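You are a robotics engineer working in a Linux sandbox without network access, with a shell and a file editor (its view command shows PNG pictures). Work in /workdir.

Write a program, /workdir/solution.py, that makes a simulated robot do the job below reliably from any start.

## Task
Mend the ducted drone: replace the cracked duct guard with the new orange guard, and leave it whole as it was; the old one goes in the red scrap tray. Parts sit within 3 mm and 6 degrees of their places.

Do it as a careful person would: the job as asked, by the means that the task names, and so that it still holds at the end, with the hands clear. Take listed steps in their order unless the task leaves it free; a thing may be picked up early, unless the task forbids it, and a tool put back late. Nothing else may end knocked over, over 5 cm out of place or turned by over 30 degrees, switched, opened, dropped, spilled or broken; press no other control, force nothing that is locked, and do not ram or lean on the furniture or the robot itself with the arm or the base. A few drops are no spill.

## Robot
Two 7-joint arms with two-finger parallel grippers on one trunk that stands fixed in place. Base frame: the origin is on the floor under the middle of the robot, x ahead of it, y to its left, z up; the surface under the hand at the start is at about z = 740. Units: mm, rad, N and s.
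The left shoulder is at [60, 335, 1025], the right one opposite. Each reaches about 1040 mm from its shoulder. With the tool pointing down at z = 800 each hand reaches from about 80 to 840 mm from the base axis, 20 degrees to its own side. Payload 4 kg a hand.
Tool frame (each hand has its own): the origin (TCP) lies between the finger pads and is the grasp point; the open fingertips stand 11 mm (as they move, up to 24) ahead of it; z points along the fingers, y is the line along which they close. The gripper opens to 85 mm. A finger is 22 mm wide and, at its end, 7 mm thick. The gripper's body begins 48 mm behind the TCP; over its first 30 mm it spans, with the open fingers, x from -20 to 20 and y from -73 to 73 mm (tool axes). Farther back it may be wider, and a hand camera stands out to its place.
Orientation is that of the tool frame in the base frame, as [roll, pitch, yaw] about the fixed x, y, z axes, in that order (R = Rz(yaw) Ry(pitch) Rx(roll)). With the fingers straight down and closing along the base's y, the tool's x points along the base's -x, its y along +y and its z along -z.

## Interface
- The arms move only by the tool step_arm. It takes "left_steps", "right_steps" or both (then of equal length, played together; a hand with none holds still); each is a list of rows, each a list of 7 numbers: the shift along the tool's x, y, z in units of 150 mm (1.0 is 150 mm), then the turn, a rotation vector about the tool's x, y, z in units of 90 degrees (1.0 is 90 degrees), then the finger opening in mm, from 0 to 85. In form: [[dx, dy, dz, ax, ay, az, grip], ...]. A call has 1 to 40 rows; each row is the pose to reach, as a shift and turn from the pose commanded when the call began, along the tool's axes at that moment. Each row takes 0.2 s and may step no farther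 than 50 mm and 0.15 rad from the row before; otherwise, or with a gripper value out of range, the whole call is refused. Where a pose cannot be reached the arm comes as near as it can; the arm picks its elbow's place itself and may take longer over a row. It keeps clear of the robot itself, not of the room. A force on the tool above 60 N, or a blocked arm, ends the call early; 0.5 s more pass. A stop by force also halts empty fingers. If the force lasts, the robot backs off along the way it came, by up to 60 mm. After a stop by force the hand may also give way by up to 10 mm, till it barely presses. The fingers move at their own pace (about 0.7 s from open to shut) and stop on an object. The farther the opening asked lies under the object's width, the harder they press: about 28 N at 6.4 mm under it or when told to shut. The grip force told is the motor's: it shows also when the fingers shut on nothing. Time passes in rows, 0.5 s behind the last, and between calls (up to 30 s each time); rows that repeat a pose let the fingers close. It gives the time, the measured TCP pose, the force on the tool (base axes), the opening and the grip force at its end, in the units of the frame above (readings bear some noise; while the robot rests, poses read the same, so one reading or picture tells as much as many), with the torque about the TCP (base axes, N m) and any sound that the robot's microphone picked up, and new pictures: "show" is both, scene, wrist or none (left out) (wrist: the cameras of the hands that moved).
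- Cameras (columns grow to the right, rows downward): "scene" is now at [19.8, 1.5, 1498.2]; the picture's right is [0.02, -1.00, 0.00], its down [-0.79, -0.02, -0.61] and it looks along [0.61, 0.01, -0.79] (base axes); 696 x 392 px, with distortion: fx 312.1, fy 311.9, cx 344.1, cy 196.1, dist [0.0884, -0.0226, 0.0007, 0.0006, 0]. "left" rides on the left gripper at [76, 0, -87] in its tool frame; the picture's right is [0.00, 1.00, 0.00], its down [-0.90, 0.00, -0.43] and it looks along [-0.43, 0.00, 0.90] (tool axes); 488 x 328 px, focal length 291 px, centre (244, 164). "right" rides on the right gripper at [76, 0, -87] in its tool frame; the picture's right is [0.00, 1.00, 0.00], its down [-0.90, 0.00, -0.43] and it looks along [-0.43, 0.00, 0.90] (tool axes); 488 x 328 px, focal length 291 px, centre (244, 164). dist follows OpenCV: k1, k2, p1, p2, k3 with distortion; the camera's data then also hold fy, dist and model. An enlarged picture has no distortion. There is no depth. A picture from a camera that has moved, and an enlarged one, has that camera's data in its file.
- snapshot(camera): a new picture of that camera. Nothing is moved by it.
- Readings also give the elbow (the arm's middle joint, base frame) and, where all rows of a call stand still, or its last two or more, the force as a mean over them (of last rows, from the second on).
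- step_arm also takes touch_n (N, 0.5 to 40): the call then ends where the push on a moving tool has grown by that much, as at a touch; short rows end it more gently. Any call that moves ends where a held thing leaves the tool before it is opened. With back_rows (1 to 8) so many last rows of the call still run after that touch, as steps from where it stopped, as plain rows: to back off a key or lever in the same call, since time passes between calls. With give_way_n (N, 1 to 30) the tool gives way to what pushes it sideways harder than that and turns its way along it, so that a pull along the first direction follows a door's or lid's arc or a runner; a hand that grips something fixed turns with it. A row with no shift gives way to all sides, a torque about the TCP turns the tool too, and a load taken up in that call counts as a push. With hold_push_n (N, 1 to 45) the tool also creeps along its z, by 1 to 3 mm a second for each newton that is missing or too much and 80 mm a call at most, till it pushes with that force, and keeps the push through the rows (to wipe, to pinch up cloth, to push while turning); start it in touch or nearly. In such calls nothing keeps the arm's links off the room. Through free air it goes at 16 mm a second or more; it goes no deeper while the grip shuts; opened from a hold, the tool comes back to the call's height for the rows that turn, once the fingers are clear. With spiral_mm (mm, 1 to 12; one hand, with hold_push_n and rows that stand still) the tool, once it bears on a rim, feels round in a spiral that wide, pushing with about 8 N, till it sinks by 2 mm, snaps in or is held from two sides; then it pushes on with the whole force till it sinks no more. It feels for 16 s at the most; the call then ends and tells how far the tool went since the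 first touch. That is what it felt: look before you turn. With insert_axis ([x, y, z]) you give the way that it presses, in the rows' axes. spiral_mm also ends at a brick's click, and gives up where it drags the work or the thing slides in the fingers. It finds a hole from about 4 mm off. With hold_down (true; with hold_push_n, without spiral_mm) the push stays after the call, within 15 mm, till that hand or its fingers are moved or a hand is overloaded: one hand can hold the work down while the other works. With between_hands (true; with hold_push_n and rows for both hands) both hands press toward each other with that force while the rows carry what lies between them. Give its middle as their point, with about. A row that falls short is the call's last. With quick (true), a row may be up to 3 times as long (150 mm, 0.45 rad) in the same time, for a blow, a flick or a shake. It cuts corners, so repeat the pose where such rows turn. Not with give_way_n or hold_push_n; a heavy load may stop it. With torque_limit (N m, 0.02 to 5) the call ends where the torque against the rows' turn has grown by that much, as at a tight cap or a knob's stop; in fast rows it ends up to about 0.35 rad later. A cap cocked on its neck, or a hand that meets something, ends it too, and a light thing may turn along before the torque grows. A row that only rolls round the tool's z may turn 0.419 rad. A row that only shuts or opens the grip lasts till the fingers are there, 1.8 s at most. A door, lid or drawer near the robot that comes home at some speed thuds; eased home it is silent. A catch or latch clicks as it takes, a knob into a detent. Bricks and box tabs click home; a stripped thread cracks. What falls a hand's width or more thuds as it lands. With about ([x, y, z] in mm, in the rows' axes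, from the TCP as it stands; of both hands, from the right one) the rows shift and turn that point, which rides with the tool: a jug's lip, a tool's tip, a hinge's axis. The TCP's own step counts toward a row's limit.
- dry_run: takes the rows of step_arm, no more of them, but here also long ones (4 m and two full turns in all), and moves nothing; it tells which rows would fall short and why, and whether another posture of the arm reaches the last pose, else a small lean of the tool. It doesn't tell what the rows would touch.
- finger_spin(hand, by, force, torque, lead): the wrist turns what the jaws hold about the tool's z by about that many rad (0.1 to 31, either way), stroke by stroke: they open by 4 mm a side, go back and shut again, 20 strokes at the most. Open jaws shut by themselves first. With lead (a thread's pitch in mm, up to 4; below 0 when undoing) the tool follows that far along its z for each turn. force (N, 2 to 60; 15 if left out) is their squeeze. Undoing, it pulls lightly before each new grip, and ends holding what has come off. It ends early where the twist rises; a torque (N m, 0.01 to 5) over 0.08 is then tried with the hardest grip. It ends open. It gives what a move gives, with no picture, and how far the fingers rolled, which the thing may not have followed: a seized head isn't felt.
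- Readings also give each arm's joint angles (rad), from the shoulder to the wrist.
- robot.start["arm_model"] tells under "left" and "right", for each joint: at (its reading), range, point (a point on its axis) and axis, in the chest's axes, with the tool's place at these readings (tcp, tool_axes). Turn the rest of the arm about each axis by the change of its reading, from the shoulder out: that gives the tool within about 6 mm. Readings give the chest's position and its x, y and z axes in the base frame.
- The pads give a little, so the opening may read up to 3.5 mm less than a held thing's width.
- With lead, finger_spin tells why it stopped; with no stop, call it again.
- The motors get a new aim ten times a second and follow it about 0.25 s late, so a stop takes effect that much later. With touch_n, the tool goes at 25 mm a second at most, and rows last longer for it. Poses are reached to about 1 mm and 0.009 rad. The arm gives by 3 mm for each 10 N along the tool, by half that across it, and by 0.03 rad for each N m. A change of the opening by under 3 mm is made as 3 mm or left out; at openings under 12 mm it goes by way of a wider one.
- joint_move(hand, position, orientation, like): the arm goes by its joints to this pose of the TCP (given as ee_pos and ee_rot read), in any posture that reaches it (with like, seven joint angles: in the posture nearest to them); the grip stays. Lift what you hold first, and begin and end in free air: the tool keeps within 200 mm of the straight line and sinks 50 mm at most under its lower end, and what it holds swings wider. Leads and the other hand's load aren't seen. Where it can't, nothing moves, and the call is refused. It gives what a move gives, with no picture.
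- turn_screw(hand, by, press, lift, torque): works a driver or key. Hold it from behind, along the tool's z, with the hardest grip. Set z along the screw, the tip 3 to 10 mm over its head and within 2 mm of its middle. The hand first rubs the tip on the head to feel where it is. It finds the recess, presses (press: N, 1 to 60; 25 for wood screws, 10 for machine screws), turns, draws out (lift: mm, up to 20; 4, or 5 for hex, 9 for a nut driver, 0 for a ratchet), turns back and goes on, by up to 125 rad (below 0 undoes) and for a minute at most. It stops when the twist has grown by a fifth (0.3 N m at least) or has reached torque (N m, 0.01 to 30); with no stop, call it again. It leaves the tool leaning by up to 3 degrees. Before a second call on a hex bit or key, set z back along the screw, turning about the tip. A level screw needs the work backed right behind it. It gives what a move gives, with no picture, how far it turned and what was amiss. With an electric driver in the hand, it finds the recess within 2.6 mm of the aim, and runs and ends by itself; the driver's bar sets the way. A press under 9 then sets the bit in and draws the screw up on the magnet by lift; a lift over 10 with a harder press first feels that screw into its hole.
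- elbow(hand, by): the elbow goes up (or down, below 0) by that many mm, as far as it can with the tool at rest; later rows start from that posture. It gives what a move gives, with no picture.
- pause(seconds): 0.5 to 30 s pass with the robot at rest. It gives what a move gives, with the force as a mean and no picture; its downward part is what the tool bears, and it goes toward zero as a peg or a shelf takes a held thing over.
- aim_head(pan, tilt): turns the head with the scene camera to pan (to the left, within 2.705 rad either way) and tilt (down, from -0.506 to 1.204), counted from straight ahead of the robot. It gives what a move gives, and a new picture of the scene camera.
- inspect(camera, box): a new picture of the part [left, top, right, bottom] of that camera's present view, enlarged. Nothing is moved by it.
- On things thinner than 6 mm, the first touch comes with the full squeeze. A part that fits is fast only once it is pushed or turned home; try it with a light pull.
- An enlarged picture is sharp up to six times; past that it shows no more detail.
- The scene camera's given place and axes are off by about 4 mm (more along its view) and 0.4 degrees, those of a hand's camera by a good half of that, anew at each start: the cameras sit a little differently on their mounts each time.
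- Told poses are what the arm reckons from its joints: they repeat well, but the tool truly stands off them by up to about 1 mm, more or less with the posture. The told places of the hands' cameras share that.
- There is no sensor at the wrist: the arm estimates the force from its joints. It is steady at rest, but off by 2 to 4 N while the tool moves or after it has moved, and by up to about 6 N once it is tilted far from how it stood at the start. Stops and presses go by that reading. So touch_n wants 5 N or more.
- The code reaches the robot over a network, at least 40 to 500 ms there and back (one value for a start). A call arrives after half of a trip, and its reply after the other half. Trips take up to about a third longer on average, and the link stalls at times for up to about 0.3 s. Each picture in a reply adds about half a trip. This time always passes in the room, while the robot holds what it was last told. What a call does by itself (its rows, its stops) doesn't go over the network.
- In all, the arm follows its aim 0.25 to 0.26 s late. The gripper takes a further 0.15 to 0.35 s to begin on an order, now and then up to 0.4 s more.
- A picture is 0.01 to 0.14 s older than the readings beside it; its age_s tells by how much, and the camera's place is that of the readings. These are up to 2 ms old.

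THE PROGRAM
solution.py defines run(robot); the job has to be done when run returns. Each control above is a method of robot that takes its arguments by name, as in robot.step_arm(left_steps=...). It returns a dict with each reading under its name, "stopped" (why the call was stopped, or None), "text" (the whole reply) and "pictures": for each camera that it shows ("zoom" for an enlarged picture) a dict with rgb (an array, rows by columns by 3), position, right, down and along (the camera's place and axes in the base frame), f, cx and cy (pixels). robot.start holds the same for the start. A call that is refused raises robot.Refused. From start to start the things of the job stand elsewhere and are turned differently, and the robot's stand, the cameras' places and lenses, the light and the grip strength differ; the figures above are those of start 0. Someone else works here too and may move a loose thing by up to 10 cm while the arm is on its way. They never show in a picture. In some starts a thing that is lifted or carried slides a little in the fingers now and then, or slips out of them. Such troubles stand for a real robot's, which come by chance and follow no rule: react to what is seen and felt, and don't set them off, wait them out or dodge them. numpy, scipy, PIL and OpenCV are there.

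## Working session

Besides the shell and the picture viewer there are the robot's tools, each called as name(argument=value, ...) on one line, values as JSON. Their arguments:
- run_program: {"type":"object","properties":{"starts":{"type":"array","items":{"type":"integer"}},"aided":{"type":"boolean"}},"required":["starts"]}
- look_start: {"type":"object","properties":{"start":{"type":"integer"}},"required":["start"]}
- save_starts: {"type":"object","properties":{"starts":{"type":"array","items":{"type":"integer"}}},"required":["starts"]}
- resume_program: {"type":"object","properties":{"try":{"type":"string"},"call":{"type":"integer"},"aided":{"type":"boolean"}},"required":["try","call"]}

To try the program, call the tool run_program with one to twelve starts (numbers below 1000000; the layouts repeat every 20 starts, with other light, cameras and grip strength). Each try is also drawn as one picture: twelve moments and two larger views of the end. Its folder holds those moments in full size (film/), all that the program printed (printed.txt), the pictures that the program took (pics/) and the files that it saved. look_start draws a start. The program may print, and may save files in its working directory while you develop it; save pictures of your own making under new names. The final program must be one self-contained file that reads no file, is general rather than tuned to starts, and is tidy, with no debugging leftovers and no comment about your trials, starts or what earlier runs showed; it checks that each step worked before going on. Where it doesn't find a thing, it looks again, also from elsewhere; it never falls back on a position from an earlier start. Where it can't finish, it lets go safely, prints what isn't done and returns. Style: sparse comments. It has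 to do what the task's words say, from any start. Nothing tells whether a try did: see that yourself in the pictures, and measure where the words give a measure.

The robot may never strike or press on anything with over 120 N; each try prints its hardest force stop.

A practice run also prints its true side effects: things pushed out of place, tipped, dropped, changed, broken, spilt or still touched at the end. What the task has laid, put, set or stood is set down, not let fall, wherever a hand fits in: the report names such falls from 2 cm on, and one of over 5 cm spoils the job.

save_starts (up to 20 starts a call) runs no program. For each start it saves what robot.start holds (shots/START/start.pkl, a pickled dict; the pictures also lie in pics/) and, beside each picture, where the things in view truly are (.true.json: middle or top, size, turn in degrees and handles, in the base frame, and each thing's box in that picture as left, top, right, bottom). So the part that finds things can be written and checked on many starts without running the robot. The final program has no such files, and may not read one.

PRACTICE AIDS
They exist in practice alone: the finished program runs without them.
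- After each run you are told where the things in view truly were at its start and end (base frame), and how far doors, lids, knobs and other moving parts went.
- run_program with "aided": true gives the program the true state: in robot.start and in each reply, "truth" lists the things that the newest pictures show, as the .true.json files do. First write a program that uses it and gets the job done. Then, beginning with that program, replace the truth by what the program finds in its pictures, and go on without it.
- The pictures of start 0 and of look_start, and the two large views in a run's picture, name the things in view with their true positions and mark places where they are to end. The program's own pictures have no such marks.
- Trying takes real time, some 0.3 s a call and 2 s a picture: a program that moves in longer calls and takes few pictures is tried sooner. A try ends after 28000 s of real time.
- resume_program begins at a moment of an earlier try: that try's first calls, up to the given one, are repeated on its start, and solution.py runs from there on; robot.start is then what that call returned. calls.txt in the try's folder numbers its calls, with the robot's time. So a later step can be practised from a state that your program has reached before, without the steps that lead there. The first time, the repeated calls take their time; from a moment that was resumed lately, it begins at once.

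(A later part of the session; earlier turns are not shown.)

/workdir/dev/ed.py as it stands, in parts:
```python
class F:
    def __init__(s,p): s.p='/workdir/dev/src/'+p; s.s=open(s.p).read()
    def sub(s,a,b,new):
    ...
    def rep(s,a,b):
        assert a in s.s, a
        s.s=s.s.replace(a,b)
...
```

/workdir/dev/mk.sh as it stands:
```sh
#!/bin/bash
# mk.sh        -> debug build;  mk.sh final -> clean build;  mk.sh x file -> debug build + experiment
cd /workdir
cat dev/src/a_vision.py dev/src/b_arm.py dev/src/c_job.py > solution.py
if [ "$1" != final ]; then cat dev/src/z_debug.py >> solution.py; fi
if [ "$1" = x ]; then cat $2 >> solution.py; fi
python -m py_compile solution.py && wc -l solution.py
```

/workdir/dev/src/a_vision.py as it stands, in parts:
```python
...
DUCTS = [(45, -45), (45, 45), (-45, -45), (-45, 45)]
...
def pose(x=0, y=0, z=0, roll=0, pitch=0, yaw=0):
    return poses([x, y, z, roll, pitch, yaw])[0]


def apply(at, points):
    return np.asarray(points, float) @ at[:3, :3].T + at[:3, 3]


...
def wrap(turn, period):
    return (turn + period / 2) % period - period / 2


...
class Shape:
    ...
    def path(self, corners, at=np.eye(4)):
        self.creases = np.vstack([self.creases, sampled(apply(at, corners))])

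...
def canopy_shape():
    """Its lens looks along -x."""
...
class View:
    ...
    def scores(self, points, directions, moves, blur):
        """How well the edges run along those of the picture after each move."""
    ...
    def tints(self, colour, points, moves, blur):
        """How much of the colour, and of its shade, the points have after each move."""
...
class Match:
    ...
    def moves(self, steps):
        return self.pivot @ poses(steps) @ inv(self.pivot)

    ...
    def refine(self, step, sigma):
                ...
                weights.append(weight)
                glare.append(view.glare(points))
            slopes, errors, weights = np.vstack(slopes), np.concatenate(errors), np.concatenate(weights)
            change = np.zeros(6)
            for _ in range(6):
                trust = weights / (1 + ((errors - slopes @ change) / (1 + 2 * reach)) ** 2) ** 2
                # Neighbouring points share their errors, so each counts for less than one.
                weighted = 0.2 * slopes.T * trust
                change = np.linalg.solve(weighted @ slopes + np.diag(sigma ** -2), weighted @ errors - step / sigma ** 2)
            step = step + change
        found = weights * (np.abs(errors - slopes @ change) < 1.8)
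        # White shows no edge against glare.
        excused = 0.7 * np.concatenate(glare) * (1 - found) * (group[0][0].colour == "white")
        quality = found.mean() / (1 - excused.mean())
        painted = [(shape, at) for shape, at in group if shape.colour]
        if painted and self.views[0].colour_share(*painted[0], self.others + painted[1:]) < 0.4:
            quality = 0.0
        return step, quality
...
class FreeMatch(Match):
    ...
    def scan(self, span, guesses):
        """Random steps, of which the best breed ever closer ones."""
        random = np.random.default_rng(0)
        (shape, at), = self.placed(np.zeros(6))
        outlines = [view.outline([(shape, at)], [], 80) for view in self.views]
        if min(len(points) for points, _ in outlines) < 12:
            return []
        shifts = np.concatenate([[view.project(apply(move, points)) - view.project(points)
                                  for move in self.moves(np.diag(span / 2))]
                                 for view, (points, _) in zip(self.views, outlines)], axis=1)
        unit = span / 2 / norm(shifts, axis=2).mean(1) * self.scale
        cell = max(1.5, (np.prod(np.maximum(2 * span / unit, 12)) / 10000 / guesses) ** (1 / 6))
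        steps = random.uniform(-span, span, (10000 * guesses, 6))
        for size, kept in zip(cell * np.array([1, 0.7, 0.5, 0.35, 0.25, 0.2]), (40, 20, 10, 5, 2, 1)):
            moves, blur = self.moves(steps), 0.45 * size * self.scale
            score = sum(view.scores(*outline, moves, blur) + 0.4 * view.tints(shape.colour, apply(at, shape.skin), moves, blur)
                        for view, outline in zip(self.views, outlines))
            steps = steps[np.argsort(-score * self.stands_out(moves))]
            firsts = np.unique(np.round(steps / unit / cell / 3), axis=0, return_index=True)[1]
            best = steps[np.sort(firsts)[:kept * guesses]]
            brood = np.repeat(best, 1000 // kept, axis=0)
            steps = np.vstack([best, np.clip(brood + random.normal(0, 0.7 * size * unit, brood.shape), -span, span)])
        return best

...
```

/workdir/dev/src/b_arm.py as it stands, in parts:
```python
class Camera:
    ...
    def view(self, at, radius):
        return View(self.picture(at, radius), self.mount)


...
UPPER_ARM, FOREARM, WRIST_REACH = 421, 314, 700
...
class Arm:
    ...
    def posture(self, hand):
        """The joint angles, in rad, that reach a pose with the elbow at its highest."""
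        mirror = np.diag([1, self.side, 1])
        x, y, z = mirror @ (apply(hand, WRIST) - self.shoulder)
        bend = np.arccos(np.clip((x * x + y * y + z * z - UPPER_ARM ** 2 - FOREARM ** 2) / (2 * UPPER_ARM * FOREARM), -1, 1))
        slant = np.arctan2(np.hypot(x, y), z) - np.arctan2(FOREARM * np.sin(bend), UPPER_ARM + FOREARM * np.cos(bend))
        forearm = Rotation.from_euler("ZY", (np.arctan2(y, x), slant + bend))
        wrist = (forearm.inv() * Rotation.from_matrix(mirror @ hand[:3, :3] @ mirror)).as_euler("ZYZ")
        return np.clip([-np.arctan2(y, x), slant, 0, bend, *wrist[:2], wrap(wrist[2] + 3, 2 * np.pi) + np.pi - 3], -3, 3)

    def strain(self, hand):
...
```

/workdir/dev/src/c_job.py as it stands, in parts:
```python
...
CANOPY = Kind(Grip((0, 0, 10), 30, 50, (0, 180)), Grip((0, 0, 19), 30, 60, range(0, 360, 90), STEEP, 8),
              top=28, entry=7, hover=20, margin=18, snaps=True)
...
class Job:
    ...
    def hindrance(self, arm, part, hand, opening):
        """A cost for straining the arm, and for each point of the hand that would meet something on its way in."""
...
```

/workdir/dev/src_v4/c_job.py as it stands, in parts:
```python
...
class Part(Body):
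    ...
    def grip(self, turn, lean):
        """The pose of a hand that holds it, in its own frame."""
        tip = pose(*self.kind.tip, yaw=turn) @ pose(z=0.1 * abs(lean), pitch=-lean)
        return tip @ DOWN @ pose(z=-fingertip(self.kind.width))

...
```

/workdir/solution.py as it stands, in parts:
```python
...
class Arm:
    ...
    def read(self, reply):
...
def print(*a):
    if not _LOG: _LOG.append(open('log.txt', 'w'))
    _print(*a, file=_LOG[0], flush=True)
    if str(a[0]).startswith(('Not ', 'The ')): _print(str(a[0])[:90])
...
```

```bash
cd /workdir; sed -n 1,330p dev/src/c_job.py
```

```text
# ---------------------------------------------------------------- the job

# A grip is on a point of the part, with the hand turned about the part's axis and leaning from it.
# Heights over the seat: at entry the part first meets the drone, at hover it is lined up.
# margin: the room it is carried with, in case it slides in the fingers.
Grip = namedtuple("Grip", "point width open turns leans depth", defaults=[range(-24, 25, 6), 0])
Kind = namedtuple("Kind", "main overturned top entry hover margin snaps")
Hold = namedtuple("Hold", "grip hand twist")
STEEP = range(72, 193, 6)
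CANOPY = Kind(Grip((0, 0, 10), 30, 50, (0, 180)), Grip((0, 0, 19), 30, 60, range(0, 360, 90), STEEP, 8),
              top=28, entry=7, hover=20, margin=18, snaps=True)
PROPELLER = Kind(Grip((0, 0, 7.8), 12, 26, range(0, 360, 20)), Grip((-22, 0, 3), 0, 24, (60, 180, 300), STEEP, 21),
                 top=16, entry=7, hover=18, margin=14, snaps=True)
GUARD = Kind(Grip((-45, 0, 8), 25, 38, range(0, 360, 90)), None,
             top=24, entry=14, hover=30, margin=48, snaps=False)

AHEAD = (600, 0)
STANDING = (99, 99, 1.5, 0.4, 0.4, 99)


def cheapest(options, surcharge, limit=np.inf):
    """The best option of (cost, option) pairs, asking for no more surcharges than it must."""
    best = None
    for cost, option in sorted(options, key=lambda pair: pair[0]):
        if cost < limit and (total := cost + surcharge(option)) < limit:
            best, limit = option, total
    return best


class Part(Body):
    """A part and its seat, which is given in the axes of the drone's frame."""

    def __init__(self, name, shape, kind, seat, at):
        super().__init__(name, shape, at)
        self.kind, self.seat = kind, seat
        self.grip, self.depot, self.tried = kind.main, None, []

    def hand_on(self, grip, turn, lean):
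        """The pose of a hand that holds it, in its own frame."""
        tip = pose(z=0.1 * abs(lean) * (grip is self.kind.main), pitch=-lean)
        return pose(yaw=turn) @ pose(*grip.point) @ tip @ DOWN @ pose(z=-fingertip(grip.width))

    def holds(self):
        """All ways to grip it as it lies, each with a cost for being less useful."""
        grip = self.kind.main
        for turn, lean in itertools.product(grip.turns, grip.leans):
            yield abs(lean), Hold(grip, self.hand_on(grip, turn, lean), np.eye(4))
        grip = self.kind.overturned
        for turn, lean in itertools.product(grip.turns, grip.leans) if grip else ():
            hand, pinched = self.hand_on(grip, turn, lean) @ pose(yaw=180), pose(yaw=turn) @ pose(*grip.point)
            room = apply(self.pose @ hand, hand_outline(grip.open))[:, 2].min() - self.heights[0] - 3
            deepest, twist = np.clip(room, 0, grip.depth), pinched @ pose(roll=self.shape.twist) @ inv(pinched)
            for depth in (deepest, deepest / 2, -3):
                yield 0.5 * lean + 6 * max(8 - depth, 0) + deepest - depth, Hold(grip, hand @ pose(z=depth), twist)

    @property
    def middle(self):
        return apply(self.pose, (0, 0, self.kind.top / 2))

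    @property
    def heights(self):
        """Its lowest and its highest point."""
        heights = apply(self.pose, np.vstack([self.shape.creases[:, :3], self.shape.skin]))[:, 2]
        return heights.min(), heights.max()


class Job:
    def __init__(self, robot):
        self.robot = robot
        self.arms = self.left, self.right = Arm(robot, "left"), Arm(robot, "right")
        self.head = None
        self.frame = Body("drone", frame_shape(), pose(*AHEAD, FRAME_Z))
        self.tray = Body("scrap tray", TrayShape(), pose(*AHEAD, BOARD_Z))
        self.old = Part("cracked guard", guard_shape("grey"), GUARD, pose(), self.frame.pose)
        self.new = Part("orange guard", guard_shape("orange"), GUARD, pose(), pose(*AHEAD, BOARD_Z))
        self.parts, self.seated, self.spots = [self.old, self.new], [self.old], []

    # ---- seeing

    def group(self, body):
        """The bodies that move with this one, put level unless it has fallen."""
        if body is not self.frame and body not in self.seated:
            body.pose = body.pose if body.fallen else level(body.pose)
            return [body]
        self.frame.pose = level(self.frame.pose)
        for part in self.seated:
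            part.pose = self.frame.pose @ part.seat
        return [self.frame] + self.seated

    def others(self, body=None):
        return [other for other in [self.frame, self.tray, self.left.fingers, self.right.fingers] + self.parts
                if other is not body]

    def match(self, views, bodies, pivot=None):
        if bodies[0] is self.tray:
            views = [view.reds() for view in views]
        return Match(views, bodies, self.others(), level(bodies[0].pose) if pivot is None else pivot)

    def follow(self, views, body):
        """Finds a body close to where it is thought to be."""
        group = self.group(body)
        if body.fallen:
            match = FreeMatch(views, group, self.others(), body.pose)
            return match.search((8, 8, 8, 12, 12, 12), (4, 4, 4, 8, 8, 20), guesses=3).accept()
        turn = min(np.degrees(10 / group[0].shape.radius), 30)
        if not any(self.match(views, group).search((reach, reach, 0, 0, 0, turn), STANDING, guesses).accept()
                   for reach, guesses in ((16, 1), (36, 4))):
            return False
        if body in self.seated:
            match = self.match(views, [body]).search((1, 1, 0, 0, 0, 0), (1, 1, 0.3, 0.3, 0.3, 2))
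            if not match.accept() and match.quality < 0.25 and body.kind.snaps:
                self.seated.remove(body)
                raise Trouble(f"the {body.name} has left its seat")
        return True

    def scan(self, camera, body, middle, reach):
        """Looks for a body, turned any way, within reach of a place."""
        lead = self.group(body)[0]
        known = lead.pose
        lead.pose = pose(*middle, known[2, 3], yaw=yaw_of(known))
        view = camera.view(lead.pose, reach + lead.shape.radius)
        match = self.match([view], self.group(body))
        match.search((reach, reach, 0, 0, 0, lead.shape.period / 2), (99, 99, 3, 0.6, 0.6, 99), guesses=8)
        found = match.accept()
        ray = lead.pose[:3, 3] - view.eye
        place = view.eye + ray * (known[2, 3] - view.eye[2]) / ray[2]
        lead.pose = pose(*place, yaw=yaw_of(lead.pose)) if found else known
        lead.turn_near(yaw_of(known))
        self.group(body)
        return found

    def free_arm(self, place):
        arm = min(self.arms, key=lambda arm: (arm.load is not None, -arm.side * place[1]))
        self.clear_view(arm)
        return arm

    def search(self, body, from_afar=True):
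        """Looks for a standing body where it was last, then all over the table, then with a hand."""
        last = self.group(body)[0].pose[:2, 3]
        tiles = sorted(itertools.product((330, 600), (-400, -130, 130, 400)), key=lambda tile: norm(tile - last))
        self.clear_view()
        if from_afar and any(self.scan(self.head, body, tile, 140) for tile in [last] + tiles):
            return
        for place in last + [(20, 0), (0, 100), (0, -100), (-120, 0)]:
            arm = self.free_arm(place)
            arm.travel(self.lookout(arm, place, 210), 880, grip=85)
            if self.scan(arm.camera, body, place, 90):
                return
        raise Trouble(f"the {body.name} is not to be seen")

    def peer(self, part, place, reach):
        """The best match of a part lying at any slant near a place, seen from high up and then from two sides."""
        arm = self.free_arm(place)

        def view(place, height, aside, radius):
            arm.travel(self.lookout(arm, place + (0, aside), height), 880, grip=85)
            return arm.camera.view(pose(*place, FRAME_Z - 10), radius + part.shape.radius)

        far = view(place, 210, 0, reach)
        hint = any_pose([far], part, self.others(part), (*place, FRAME_Z), (reach, reach, 42), guesses=16).found
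        ray = apply(hint, (0, 0, part.kind.top / 2)) - far.eye
        middle = far.eye + ray * (FRAME_Z - far.eye[2]) / ray[2]
        near = [view(middle[:2], 100 + part.shape.radius, aside, 25) for aside in (-40, 40)]
        return any_pose(near, part, self.others(part), middle, (22, 22, 45), guesses=8, hint=hint)

    def strays(self, part):
        """Places round the drone where the head sees some small thing that is not known, the likeliest first."""
        self.clear_view()
        square = np.array([(u, v, 0) for u in range(-150, 151, 5) for v in range(-150, 151, 5)])
        found, places = [], []
        for offset in itertools.product((-270, 30), (-300, 0, 300)):
            middle = np.append(self.frame.pose[:2, 3] + offset, BOARD_Z)
            clutter = self.head.view(pose(*middle), 165).clutter_at(middle + square, self.others(part))
            found += [(score, place[:2]) for score, place in zip(clutter, middle + square) if score > 0.3]
        for _, place in sorted(found, key=lambda pair: norm(pair[1] - part.middle[:2]) / 2000 - pair[0]):
            if all(norm(place - other) > 50 for other in places):
                places.append(place)
        return places[:6]

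    def haunts(self, part):
        """Where a fallen part may lie, and within what reach."""
        yield part.middle[:2], 100
        yield from ((place, part.shape.radius) for place in self.strays(part))
        yield from ((apply(self.frame.pose, (*duct, 0))[:2], 40) for duct in DUCTS)
        yield self.tray.pose[:2, 3], 100

    def find_fallen(self, part):
        matches = []
        for place, reach in self.haunts(part):
            with contextlib.suppress(OutOfReach):
                matches.append(self.peer(part, place, reach))
                if matches[-1].quality > part.shape.sure:
                    break
        best = max(matches, key=quality_of, default=None)
        if not best or not best.accept(0.8):
            raise Trouble(f"the {part.name} is not to be seen")
        part.pose, part.fallen = best.bodies[0].pose, True

    def clear_view(self, spared=None):
        """Takes the arms out of the way, all but the spared one."""
        for arm in self.arms:
            if arm is not spared and arm.load:
                x, y, z = (380, 380 * arm.side, FRAME_Z + 30) - arm.load.pose[:3, 3]
                arm.travel(pose(x, y, z) @ arm.aim, self.floor(arm))
            elif arm is not spared and gap(arm.hand, arm.home) > 10:
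                arm.rest()

    def lookout(self, arm, place, height):
        """The hand's pose for looking at a place from above."""
        above = pose(x=45 - 0.35 * height, z=height)
        hands = (pose(*place, BOARD_Z + 30, pitch=-lean) @ above @ DOWN for lean in range(0, 61, 3))
        return min(hands, key=lambda hand: max(arm.stretch(hand), WRIST_REACH))

    def approach(self, arm, body, hover, focus, grip=None):
        """Brings the hand to hover() and finds the body from there; follows it if it has been moved."""
        for attempt in range(6):
            self.clear_view(arm)
            arm.travel(hover(), self.floor(arm), grip)
            views = [arm.camera.view(at, radius) for at, radius in focus()]
            if arm.load:
                self.check_hold(arm, views[-1])
            if not self.follow(views, body):
                self.search(body, from_afar=attempt % 3 < 2)
            elif gap(hover(), arm.hand) < 12 and angle(hover(), arm.hand) < 8:
                return views
        raise Trouble(f"the {body.name} cannot be made out from close by")

    def check_hold(self, arm, view):
        """Measures how the load sits in the fingers."""
        part, pivot = arm.load, arm.hand @ pose(z=fingertip(arm.opening) - 4)
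        match, sigma = self.match([view], [part], pivot), (5, 0.6, 5, 1.5, 15, 30)
        match.search((2, 0, 2, 0, 3, 0), sigma)
        for span in [(12, 0, 12, 0, 30, 0)] + [(6, 0, 6, 0, 0, 60), (10, 0, 10, 0, 30, 60)] * (part.kind is PROPELLER):
            if match.quality < 0.65:
                match.search(span, sigma, guesses=4)
        if match.quality < 0.5:
            free = FreeMatch([view], [part], self.others(), pivot)
            match = max(match, free.search((8, 4, 8, 30, 30, 30), (6, 2, 6, 30, 30, 30), guesses=6), key=quality_of)
        if abs(arm.opening - part.grip.width) > 4 or not match.accept():
            raise Trouble(f"the {part.name} is no longer well held")
        arm.hold = inv(arm.hand) @ part.pose

    def view_from_above(self, arm, body, height):
        return self.approach(arm, body, lambda: self.lookout(arm, body.pose[:2, 3], height),
                             lambda: [(body.pose, 0.7 * height)], grip=85)[0]

    def views_of_drone(self):
        """Pictures of the whole drone from several heights, each taken only when asked for."""
        return (self.view_from_above(self.nearer_arm(), self.frame, height) for height in (128, 150, 110))

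    def survey(self):
        for arm in self.arms:
            arm.rest()
            arm.calibrate()
        self.head = Camera(self.robot, "scene", self.robot.aim_head(pan=0.0, tilt=0.95)["pictures"]["scene"])
        self.search(self.frame)
        from_afar = self.frame.pose
        self.note_parts()
        if gap(self.frame.pose, from_afar) < 32:
            self.head.shift((self.frame.pose - from_afar)[:3, 3])
        self.search(self.tray)
        self.search(self.new)
        self.spots = self.free_spots()

    def note_parts(self):
        propellers = [(f"{colour} propeller", propeller_shape(colour), PROPELLER) for colour in ("green", "white")]
        seats = [(pose(z=20.1), [("canopy", canopy_shape(), CANOPY)])] + [(pose(*duct, 14), propellers) for duct in DUCTS]
        for view in self.views_of_drone():
            seats = [(seat, options) for seat, options in seats if not self.note_part(view, seat, options)]
            if not seats:
                return
        raise Trouble("the drone's canopy and propellers are not all to be seen")

    def note_part(self, view, seat, options):
        """Notes which of these parts is on a seat, and how it is turned."""
        parts = [Part(name, shape, kind, seat, self.frame.pose @ seat) for name, shape, kind in options]
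        span = (1, 1, 0, 0, 0, parts[0].shape.period / 2)
        best = max((self.match([view], [part]).search(span, (1, 1, 0.3, 0.3, 0.3, 99), guesses=4) for part in parts),
                   key=quality_of)
        if not best.accept():
            return False
        part = best.bodies[0]
        part.seat = seat @ pose(yaw=yaw_of(inv(self.frame.pose) @ part.pose))
        self.parts.append(part)
        self.seated.append(part)
        return True

    def sits(self, view, part):
        """Whether the picture shows a part within 2.5 mm and 5 degrees of its seat."""
        match = self.match([view], [part]).search((2, 2, 0, 0, 0, 4), (2, 2, 0.3, 0.5, 0.5, 5))
        return match.accept() and gap(part.pose, self.seat_of(part)) < 2.5 and angle(part.pose, self.seat_of(part)) < 5

    def unseated(self, parts):
        """Those of the parts that no picture of the drone shows on their seats."""
        for view in self.views_of_drone():
            self.match([view], [self.frame]).search((1, 1, 0, 0, 0, 0), (1, 1, 1, 0.3, 0.3, 1)).accept()
            parts = [part for part in parts if not self.sits(view, part)]
            if not parts:
                break
        return parts

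    def scrapped(self):
        """Whether the cracked guard is seen lying within the tray's walls."""
        view = self.view_from_above(self.right, self.old, 190)
        if not self.follow([view], self.tray):
            self.search(self.tray)
        ducts = apply(inv(self.tray.pose) @ self.old.pose, [(*duct, 0) for duct in DUCTS])
        return np.abs(ducts).max() < 70

    def free_spots(self):
        """Bare places on the table between the robot and the drone, the handiest first."""
        x, y = self.frame.pose[:2, 3]
        view = self.head.view(pose(x - 230, y, TABLE_Z), 260)
        busy = norm(view.directions, axis=2)
        disc = np.array([(u, v, 0) for u in range(-50, 51, 3) for v in range(-50, 51, 3) if np.hypot(u, v) < 50])
        spots = [np.array([u, v, TABLE_Z]) for u in x - np.arange(175, 300, 10) for v in y + np.arange(-240, 241, 10)]
        side = self.nearer_arm().side
        return sorted(spots, key=lambda spot: norm(spot[:2] - (x, y + 30 * side))
                      + 3000 * np.mean(lookup(busy, view.project(spot + disc)[None]) > 0.6))

    # ---- handling

    def nearer_arm(self):
        return self.left if self.frame.pose[1, 3] > 0 else self.right

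    def floor(self, arm):
        """The height at which the hand and its load pass over everything."""
        top = max([FRAME_Z + 27] + [part.heights[1] for part in self.parts if part is not arm.load])
```

```bash
cd /workdir; sed -n 330,620p dev/src/c_job.py; cat dev/src/z_debug.py
```

```text
        top = max([FRAME_Z + 27] + [part.heights[1] for part in self.parts if part is not arm.load])
        if arm.load:
            return top + arm.load.kind.margin + arm.hand[2, 3] - arm.load.heights[0]
        return top + 40

    def seat_of(self, part):
        return level(self.frame.pose @ part.seat)

    def usual_grasp(self, arm, part):
        """The hand's pose for gripping a standing part, leaning just enough to reach both it and its seat."""
        turn = yaw_of(part.seat)
        if part not in self.seated:
            part.turn_near(turn + arm.handy_yaw)
        for lean in range(0, 21, 2):
            hand = part.hand_on(part.kind.main, wrap(turn, 180) - turn if part.kind is CANOPY else -turn, lean)
            if max(arm.stretch(raised(at @ hand, 30)) for at in (self.seat_of(part), part.pose)) < WRIST_REACH:
                break
        return level(part.pose) @ hand

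    def hindrance(self, arm, part, hand, opening):
        """A cost for straining the arm, and for each point of the hand that would meet something on its way in."""
        points = apply(hand, hand_outline(opening))
        met = points[:, 2] < (TABLE_Z if arm.load else np.clip(part.heights[0], TABLE_Z, BOARD_Z))
        for body in self.parts + [self.frame, self.tray]:
            if body is not part and gap(body.pose, hand) < body.shape.radius + 110 + 2.5 * tilt_of(hand @ DOWN):
                back = inv(body.pose)
                met |= body.shape.hides(apply(back, points), apply(back @ hand, (0, 0, -900)), slack=-1)
        return max(arm.strain(hand), arm.strain(raised(hand, 100))) + 20 * np.sqrt(met.sum())

    def choose_hold(self, arm, part):
        """Of all holds on a fallen part, the one that keeps the hand most upright and clear of other things."""
        options = []
        for cost, hold in part.holds():
            hand = part.pose @ hold.hand
            tilt = tilt_of(hand @ DOWN)
            cost += 0.3 * tilt + 3 * max(tilt - 24, 0) + 0.15 * angle(hand, arm.home)
            cost += 25 * sum(angle(hand, tried) < 20 and gap(hand, tried) < 15 for tried in part.tried)
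            options.append((cost, hold))

        def surcharge(hold):
            strain = min(map(arm.strain, part.alike(raised(self.seat_of(part), 30)) @ hold.hand))
            return self.hindrance(arm, part, part.pose @ hold.hand, hold.grip.open) + strain * (hold.grip is part.kind.main)

        hold = cheapest(options, surcharge, 300)
        if not hold:
            raise Trouble(f"the {part.name} lies where no hand gets at it")
        part.tried.append(part.pose @ hold.hand)
        return hold

    def close_on(self, arm, part, grip, grasp, short):
        """Goes from the pose short to the grasp and shuts the fingers."""
        arm.settle(short, 0.9)
        if arm.go(grasp, pace=4, touch_n=8):
            arm.settle(grasp, 0.6)
        elif grip is not part.kind.main and gap(arm.hand, grasp) < 9:
            arm.go(arm.aim @ pose(z=-2), contact=True)
        else:
            raise Trouble(f"the fingers met something on their way to the {part.name}")
        arm.go(grip=max(grip.width - 15, 0), wait=5, contact=True)
        widths = {grip.width, part.kind.main.width}
        if grip is not CANOPY.overturned and min(abs(arm.opening - width) for width in widths) > 2.3:
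            raise Trouble(f"the fingers did not shut on the {part.name} alone")
        arm.load, arm.hold, part.grip, part.fallen = part, inv(arm.hand) @ part.pose, grip, False

    def pick(self, arm, part):
        grip = part.kind.main
        clear = part.kind.top - grip.point[2] + 3
        self.approach(arm, part, lambda: raised(self.usual_grasp(arm, part), clear + 15),
                      lambda: [(part.pose, part.shape.radius + 22)], grip=grip.open)
        grasp = self.usual_grasp(arm, part)
        self.close_on(arm, part, grip, grasp, raised(grasp, clear))
        if part not in self.seated:
            part.depot = level(part.pose)
            return
        self.seated.remove(part)
        if not arm.lift():
            self.seated.append(part)
            raise Trouble(f"the {part.name} does not come off")

    def pick_fallen(self, arm, part):
        hold = self.choose_hold(arm, part)
        self.clear_view(arm)
        arm.travel(part.pose @ hold.hand @ pose(z=-50), self.floor(arm) + 15, hold.grip.open, gently=True)
        if not self.follow([arm.camera.view(part.pose, part.shape.radius + 15)], part) and hold.grip is part.kind.main:
            raise Trouble(f"the {part.name} does not lie as it seemed to")
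        self.close_on(arm, part, hold.grip, part.pose @ hold.hand, part.pose @ hold.hand @ pose(z=-40))
        if not arm.lift():
            self.let_go(arm)
            raise Trouble(f"the {part.name} is caught")
        if arm.opening < 5:
            # A pinched blade twists till it lies flat between the pads.
            arm.hold = arm.hold @ hold.twist
        if hold.grip is part.kind.main:
            self.check_hold(arm, arm.camera.view(part.pose, part.shape.radius + 10))

    def turn_up(self, arm, part):
        """Lays an overturned part down as nearly upright as the hand allows, so that it settles on its foot."""
        spot, opening, options = self.parking_place(arm, part)[:3, 3], part.grip.open, []
        for yaw, tilt, roll in itertools.product(range(0, 360, 15), range(0, 61, 6), range(0, 360, 20)):
            hand = pose(yaw=yaw, pitch=tilt) @ DOWN @ pose(yaw=roll)
            at = hand @ arm.hold
            foot = (*at[:2, 3], apply(at, part.shape.creases[:, :3])[:, 2].min())
            hand = pose(*(spot - foot)) @ hand
            fall = max(TABLE_Z + 5 - apply(hand, hand_outline(opening))[:, 2].min(), 2)
            options.append((max(tilt_of(at), 35) + 0.3 * tilt + fall, raised(hand, fall)))
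        hand = cheapest(options, lambda hand: self.hindrance(arm, part, hand, opening))
        arm.travel(raised(hand, 20), 880)
        arm.go(hand, pace=2, touch_n=6, contact=True)
        arm.load = None
        arm.go(grip=opening, wait=5, contact=True)
        arm.go(raised(arm.aim @ pose(z=-60), 5), pace=6, contact=True)
        arm.rest()

    def let_go(self, arm):
        part, arm.load = arm.load, None
        arm.go(grip=part.grip.open, wait=4, contact=True)
        arm.go(raised(arm.aim, part.kind.top - part.grip.point[2] + 18), pace=12, contact=True)

    def set_down(self, arm, target):
        part = arm.load
        arm.settle(arm.carrying(raised(target, 4)), 1.5)
        arm.go(arm.carrying(raised(target, -0.8)), pace=1.2, touch_n=7, contact=True)
        self.let_go(arm)
        if not self.follow([arm.camera.view(part.pose, part.shape.radius + 15)], part):
            raise Trouble(f"the {part.name} does not stand where it was set down")

    def parking_place(self, arm, part):
        others = [body for body in self.parts + [self.frame, self.tray] if body is not part]
        for spot in self.spots:
            if (all(norm(spot[:2] - body.pose[:2, 3]) > 1.15 * body.shape.radius + 42 for body in others)
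                    and arm.stretch(pose(*spot) @ pose(z=90) @ DOWN) < WRIST_REACH):
                return pose(*spot, yaw=yaw_of(part.seat))
        raise Trouble(f"there is no room for the {part.name}")

    def park(self, arm, part):
        target = self.parking_place(arm, part)
        arm.prefer(target)
        arm.travel(arm.carrying(raised(target, 25)), self.floor(arm))
        self.check_hold(arm, arm.camera.view(part.pose, 40))
        self.set_down(arm, target)

    def carry_over(self, arm, part, target):
        """Takes a guard up and over a target; it may slide and droop, so the hold is measured after each leg."""
        arm.prefer(target)
        self.clear_view(arm)
        for leg in (lambda: arm.aim, lambda: arm.carrying(target)):
            arm.travel(raised(leg(), self.floor(arm) - leg()[2, 3]), self.floor(arm))
            self.check_hold(arm, arm.camera.view(part.pose, part.shape.radius + 15))

    def scrap(self, arm, part):
        self.carry_over(arm, part, level(self.tray.pose))
        self.approach(arm, self.tray, lambda: arm.carrying(raised(level(self.tray.pose), 50)),
                      lambda: [(self.tray.pose, 150)])
        self.set_down(arm, raised(level(self.tray.pose), TRAY_FLOOR))

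    def engaged(self, arm, part):
        self.check_hold(arm, arm.camera.view(part.pose, part.shape.radius + 5))
        return gap(part.pose, self.seat_of(part)) < 4.3 and angle(part.pose, self.seat_of(part)) < 3

    def push_home(self, arm, part):
        """Lowers the load onto its seat, feels for the hole if it lands on the rim, and presses it in."""
        kind, seat, arm.heard = part.kind, self.seat_of(part), ""
        arm.settle(arm.carrying(raised(seat, kind.entry + 1.5)), 0.45)
        arm.go(arm.carrying(raised(seat, 2.5)), pace=1, touch_n=7, contact=True)
        if not self.engaged(arm, part):
            if not kind.snaps or angle(part.pose, seat) > 3:
                return False
            arm.press(9, spiral_mm=3)
            if "snap" not in arm.heard and not self.engaged(arm, part):
                return False
        for force in (21, 26, 31) if kind.snaps else (5,):
            if "snap" not in arm.heard:
                arm.press(force)
        return "snap" in arm.heard or not kind.snaps

    def fit(self, arm, part):
        kind = part.kind

        def focus():
            return [(self.frame.pose, 90)] + [(raised(self.seat_of(part), 8), 36)] * kind.snaps

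        for _ in range(4):
            arm.prefer(self.seat_of(part))
            self.approach(arm, self.frame, lambda: arm.carrying(raised(self.seat_of(part), kind.hover)), focus)
            if self.push_home(arm, part) or not arm.lift():
                self.seated.append(part)
                return self.let_go(arm)
        raise Trouble(f"the {part.name} does not go onto its seat")

    def fit_guard(self, arm, part):
        """Fits the guard and notes how it sits, within its play round the motors."""
        self.carry_over(arm, part, self.seat_of(part))
        self.fit(arm, part)
        if self.unseated([part]):
            raise Trouble(f"the {part.name} does not sit right")
        seat = inv(self.frame.pose) @ part.pose
        part.seat = pose(*np.clip(seat[:2, 3], -0.6, 0.6), yaw=np.clip(yaw_of(seat), -0.5, 0.5))

    def put_aside(self, arm, part):
        """Lowers a load that is badly held till it touches down."""
        if part is self.old:
            target = raised(level(self.tray.pose), TRAY_FLOOR)
        else:
            target = part.depot if part is self.new else self.parking_place(arm, part)
        arm.prefer(target)
        hand = arm.carrying(target)
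        if tilt_of(hand @ DOWN) > 30:
            hand = raised(pose(*target[:3, 3]) @ DOWN, 45)
        arm.travel(raised(hand, 30), self.floor(arm) + 10)
        arm.go(raised(hand, -8 if part.grip is part.kind.main else -20), pace=2, touch_n=6, contact=True)

    def free_hand(self, arm):
        part = arm.load
        if not part:
            if gap(arm.hand, arm.home) > 10:
                arm.go(grip=min(max(arm.grip, arm.opening + 12), 85), wait=4, contact=True)
                arm.go(arm.aim @ pose(z=-50), pace=8, contact=True)
            return
        if arm.opening > part.grip.width - 4 and part not in self.seated:
            if arm.lift():
                self.clear_view(arm)
                self.put_aside(arm, part)
            elif gap(part.pose, self.seat_of(part)) < 8:
                self.seated.append(part)
        self.let_go(arm)

    def free_hands(self):
        for arm in sorted(self.arms, key=lambda arm: arm.load is not None):
            self.free_hand(arm)

    def recover(self, part):
        """Frees the hands and finds the part anew."""
        self.free_hands()
        (self.search if part in self.seated else self.find_fallen)(part)

    def move(self, arm, part, deliver):
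        """Picks a part up and delivers it; after a mishap it starts anew from where the part is then."""
        for attempt in range(9):
            try:
                if attempt:
                    self.recover(part)
                if part in self.seated and deliver == self.fit:
                    return
                (self.pick_fallen if part.fallen else self.pick)(arm, part)
                if part.grip is part.kind.main:
                    return deliver(arm, part)
                self.turn_up(arm, part)
            except Trouble as trouble:
                print("Once more, as", trouble)
        raise Trouble(f"the {part.name} could not be brought to its place")

    def mend(self):
        self.survey()
        small = [part for part in self.parts if part.kind.snaps]
        for part in small:
            self.move(self.nearer_arm(), part, self.park)
        self.move(self.right, self.old, self.scrap)
        self.move(self.left, self.new, self.fit_guard)
        for part in small[::-1]:
            self.move(self.nearer_arm(), part, self.fit)
        if not self.scrapped():
            self.move(self.right, self.old, self.scrap)
        return self.unseated(self.seated)

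    def to_do(self):
        steps = [f"put the {part.name} on" for part in self.parts if part is not self.old and part not in self.seated]
        in_tray = self.old not in self.seated and gap(self.old.pose, self.tray.pose) < 35
        return ["put the cracked guard in the scrap tray"] * (not in_tray) + steps


def run(robot):
    job = Job(robot)
    try:
        for part in job.mend():
            print(f"Not sure: the {part.name} is not seen squarely on its seat.")
    except (Trouble, robot.Refused) as trouble:
        print(f"Not done, as {trouble}. Still to do: {'; '.join(job.to_do()) or 'the last check'}.")
    for arm in job.arms:
        try:
            if arm.load:
                job.free_hand(arm)
            arm.rest()
        except (Trouble, robot.Refused) as trouble:
            print(f"The {arm.name} hand is not clear, as {trouble}.")


# ======== DEV ONLY ========
import time as _time, pickle as _pickle
_N = [0]
_print = print
_LOG = []
def print(*a):
    if not _LOG: _LOG.append(open('log.txt', 'w'))
    _print(*a, file=_LOG[0], flush=True)
    if str(a[0]).startswith(('Not ', 'The ')): _print(str(a[0])[:90])
_TRUTH = {}
def _r(a, n=1): return np.round(np.asarray(a, float), n).tolist()
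def _p(T): return _r(T[:3, 3], 2) + _r([yaw_of(T), tilt_of(T)], 2)
class _Spy:
    def __init__(s, r): s.r = r; s.start = r.start; s.Refused = r.Refused; s.n = 0
    def __getattr__(s, k):
        f = getattr(s.r, k)
        def g(**kw):
            try: o = f(**kw)
            except s.Refused as e:
                print('REFUSED', k, {a: _r(b, 2) if a != 'hand' else b for a, b in kw.items() if 'steps' not in a}, str(e)[:300]); raise
            s.n += 1
            extra = [l for l in o['text'].split('\n') if l.startswith('heard') or 'reach' in l or 'short' in l or 'spiral' in l or 'felt' in l]
            if k in ('step_arm', 'elbow', 'joint_move', 'pause'):
                for n in ('left', 'right'):
                    if n + '_steps' in kw or kw.get('hand') == n:
                        print(f"#{s.n} t={o['time']} {k[:5]} {n[0]} rows={len(kw.get(n + '_steps', []))} p={o[n + '_ee_pos']} F={o[n + '_wrist_force']} op={o[n + '_opening']} gf={o[n + '_gripper_force']} el={_r(o[n + '_elbow'], 0)} j7={o[n + '_joint angles'][6]}", (o['stopped'] or '')[:130], *[e[:160] for e in extra])
            elif extra: print(f'#{s.n}', k, extra)
            if 'spiral_mm' in kw: print('SPIRAL', [l for l in o['text'].split('\n') if ':' not in l[:22] or 'touch' in l])
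            if k == 'inspect':
                _TRUTH['now'] = o.get('truth') or []
                _TRUTH['call'] = s.n
            return o
        return g
_REC = []
_vinit = View.__init__
def _dbg_vinit(s, picture, mount=np.eye(4), *a, **k):
    _vinit(s, picture, mount, *a, **k); s.rec = ({k: v for k, v in picture.items() if k != 'rgb'}, mount)
View.__init__ = _dbg_vinit
_minit = Match.__init__
def _dbg_minit(s, views, bodies, others, pivot):
    _minit(s, views, bodies, others, pivot)
    s.rec = [(b.name, b.pose.copy(), 2 * (b.shape.boxes[0][1][1] - .1) if b.name == 'fingers' else 0) for b in others if b not in bodies]
Match.__init__ = _dbg_minit
_search = Match.search
def _dbg_search(s, span, sigma, guesses=1):
    _REC.append(dict(n=_N[0] + 1, views=[v.rec for v in s.views], free=isinstance(s, FreeMatch), bodies=[(b.name, b.pose.copy()) for b in s.bodies], others=s.rec, pivot=s.pivot, span=span, sigma=sigma, guesses=guesses, truth=_TRUTH.get('now', [])))
    t = _time.time(); _search(s, span, sigma, guesses); _N[0] += 1
    _REC[-1].update(q=s.quality, step=s.step)
    placed = s.placed(s.step); b = s.bodies[0]; tr = ''
    c = placed[0][1][:3, 3]
    near = [x for x in _TRUTH.get('now', []) if 'centre' in x and b.name.split()[-1] in x['name'] and b.name.split()[0] in x['name']]
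    if near:
        x = min(near, key=lambda x: norm(np.array(x['centre'][:2]) - c[:2])); tr = f"TRUE {x['centre'][:2]} z={x['foot_top_z'][0]} yaw={x['yaw']} tilt={x['tilt']}"
    print(f"   m{_N[0]} @{_TRUTH.get('call')} {b.name}+{len(s.bodies) - 1} q={s.quality:.2f} {_p(placed[0][1])} step={_r(s.step, 2)} {tr} ({_time.time() - t:.1f}s)")
    ims = []
    for v in s.views:
        im = np.clip(v.rgb, 0, 255).astype(np.uint8).copy()
        P, D = v.outline(placed, s.others, 500)
        for u in v.project(P): cv2.circle(im, tuple(int(round(a * 16)) for a in u), 10, (255, 0, 255), -1, cv2.LINE_AA, 4)
        cv2.putText(im, f'm{_N[0]} {b.name} {s.quality:.2f}', (4, 16), 0, .55, (255, 255, 0), 1); ims.append(im)
    cv2.imwrite(f'm{_N[0]:03d}.jpg', np.hstack(ims)[:, :, ::-1], [cv2.IMWRITE_JPEG_QUALITY, 85])
    return s
Match.search = _dbg_search
def _trace(cls, name):
    f = getattr(cls, name)
    def g(s, *a, **k):
        print('==', name, *[getattr(x, 'name', '') for x in a])
        try: return f(s, *a, **k)
        except Trouble as e:
            print('!! Trouble in', name, ':', e); raise
    setattr(cls, name, g)
for _n in _TRACED if '_TRACED' in globals() else ('pick', 'park', 'scrap', 'fit', 'search', 'peer', 'strays', 'pick_fallen', 'turn_up', 'set_down', 'put_aside', 'view_from_above', 'unseated', 'scrapped'):
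    if hasattr(Job, _n): _trace(Job, _n)
_choose = Job.choose_hold
def _dbg_choose(s, arm, part):
    t = _time.time(); h = _choose(s, arm, part); at = part.pose @ h.hand
    print('   grip', 'main' if h.grip is part.kind.main else 'over', _p(at @ DOWN), 'part', _p(part.pose), 'blocked', round(s.hindrance(arm, part, at, h.grip.open)), '%.1fs' % (_time.time() - t)); return h
Job.choose_hold = _dbg_choose
_recover = Job.recover
def _dbg_recover(s, part):
    arm = s.nearer_arm()
    o = s.robot.snapshot(camera='scene'); o = dict(truth=(o.get('truth') or []) + (s.robot.snapshot(camera=arm.name).get('truth') or []))
    print('== recover', part.name, [(x['centre'], x['foot_top_z'], x['yaw'], x['tilt']) for x in o.get('truth') or [] if 'centre' in x and part.name.split()[-1] in x['name'] and part.name.split()[0] in x['name']])
    return _recover(s, part)
Job.recover = _dbg_recover
_run = run
def run(robot):
    try: _run(_Spy(robot))
    finally: _pickle.dump(_REC, open('rec.pkl', 'wb'))
```

```bash
cd /workdir; cp -r dev/src dev/src_v9; dev/mk.sh final; awk 'length>120{print FILENAME": "FNR": "length}' solution.py; python -m pyflakes solution.py 2>&1 | head; python - <<'E'
import ast,re
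src=open('/workdir/solution.py').read()
t=ast.parse(src)
names=set()
for n in ast.walk(t):
    if isinstance(n,(ast.FunctionDef,ast.ClassDef)): names.add(n.name)
    if isinstance(n,ast.Assign):
        for x in ast.walk(n):
            if isinstance(x,ast.Name) and isinstance(x.ctx,ast.Store): names.add(x.id)
            if isinstance(x,ast.Attribute) and isinstance(x.ctx,ast.Store): names.add(x.attr)
    if isinstance(n,ast.Import):
        for a in n.names: names.add(a.asname or a.name)
    if isinstance(n,ast.ImportFrom):
        for a in n.names: names.add(a.asname or a.name)
for n in sorted(names):
    if len(re.findall(r'\b'+re.escape(n)+r'\b',src))<2: print('once',n)
E
sed -n 368,386p solution.py
```

```text
1490 solution.py
solution.py: 556: 121
solution.py: 605: 127
solution.py: 735: 125
solution.py: 739: 121
solution.py: 1146: 122
solution.py: 1248: 124
python3.13: No module named pyflakes
        uv = self.project(points)
        return ((uv > 3) & (uv < np.array(self.rgb.shape[1::-1]) - 4)).all(-1)

    def sees(self, points, placed):
        seen = self.covers(points)
        for shape, at in placed:
            back = inv(at)
            seen[seen] = ~shape.hides(apply(back, points[seen]), apply(back, self.eye))
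        return seen

    def outline(self, group, others, most):
        """The visible edge points of the placed shapes and their directions."""
        rows = []
        for shape, at in group:
            edges = shape.edges(apply(inv(at), self.eye))
            rows.append(np.c_[apply(at, edges[:, :3]), edges[:, 3:] @ at[:3, :3].T])
        rows = np.vstack(rows)
        rows = rows[self.covers(rows[:, :3])]
        rows = rows[::len(rows) // (2 * most) + 1]
```

```bash
cd /workdir; python - <<'E'
import sys
sys.path.insert(0,'/workdir/dev')
from ed import F
with F('a_vision.py') as f:
    f.rep("""                change = np.linalg.solve(weighted @ slopes + np.diag(sigma ** -2), weighted @ errors - step / sigma ** 2)
""","""                prior = sigma ** -2
                change = np.linalg.solve(weighted @ slopes + np.diag(prior), weighted @ errors - prior * step)
""")
    f.rep("""            moves, blur = self.moves(steps), 0.45 * size * self.scale
            score = sum(view.scores(*outline, moves, blur) + 0.4 * view.tints(shape.colour, apply(at, shape.skin), moves, blur)
""","""            moves, blur, skin = self.moves(steps), 0.45 * size * self.scale, apply(at, shape.skin)
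            score = sum(view.scores(*outline, moves, blur) + 0.4 * view.tints(shape.colour, skin, moves, blur)
""")
with F('b_arm.py') as f:
    f.rep("""        bend = np.arccos(np.clip((x * x + y * y + z * z - UPPER_ARM ** 2 - FOREARM ** 2) / (2 * UPPER_ARM * FOREARM), -1, 1))
""","""        cosine = (x * x + y * y + z * z - UPPER_ARM ** 2 - FOREARM ** 2) / (2 * UPPER_ARM * FOREARM)
        bend = np.arccos(np.clip(cosine, -1, 1))
""")
    f.rep("""        return np.clip([-np.arctan2(y, x), slant, 0, bend, *wrist[:2], wrap(wrist[2] + 3, 2 * np.pi) + np.pi - 3], -3, 3)
""","""        roll = wrap(wrist[2] + 3, 2 * np.pi) + np.pi - 3
        return np.clip([-np.arctan2(y, x), slant, 0, bend, *wrist[:2], roll], -3, 3)
""")
with F('c_job.py') as f:
    f.rep("""        seats = [(pose(z=20.1), [("canopy", canopy_shape(), CANOPY)])] + [(pose(*duct, 14), propellers) for duct in DUCTS]
""","""        seats = [(pose(z=20.1), [("canopy", canopy_shape(), CANOPY)])]
        seats += [(pose(*duct, 14), propellers) for duct in DUCTS]
""")
    f.rep("""            return self.hindrance(arm, part, part.pose @ hold.hand, hold.grip.open) + strain * (hold.grip is part.kind.main)
""","""            at_seat = strain * (hold.grip is part.kind.main)
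            return self.hindrance(arm, part, part.pose @ hold.hand, hold.grip.open) + at_seat
""")
E
dev/mk.sh final; awk 'length>120{print FILENAME": "FNR": "length}' solution.py; md5sum solution.py
```

```text
1495 solution.py
0421fe88807fc01c3dd9135768be7d4e  solution.py
```

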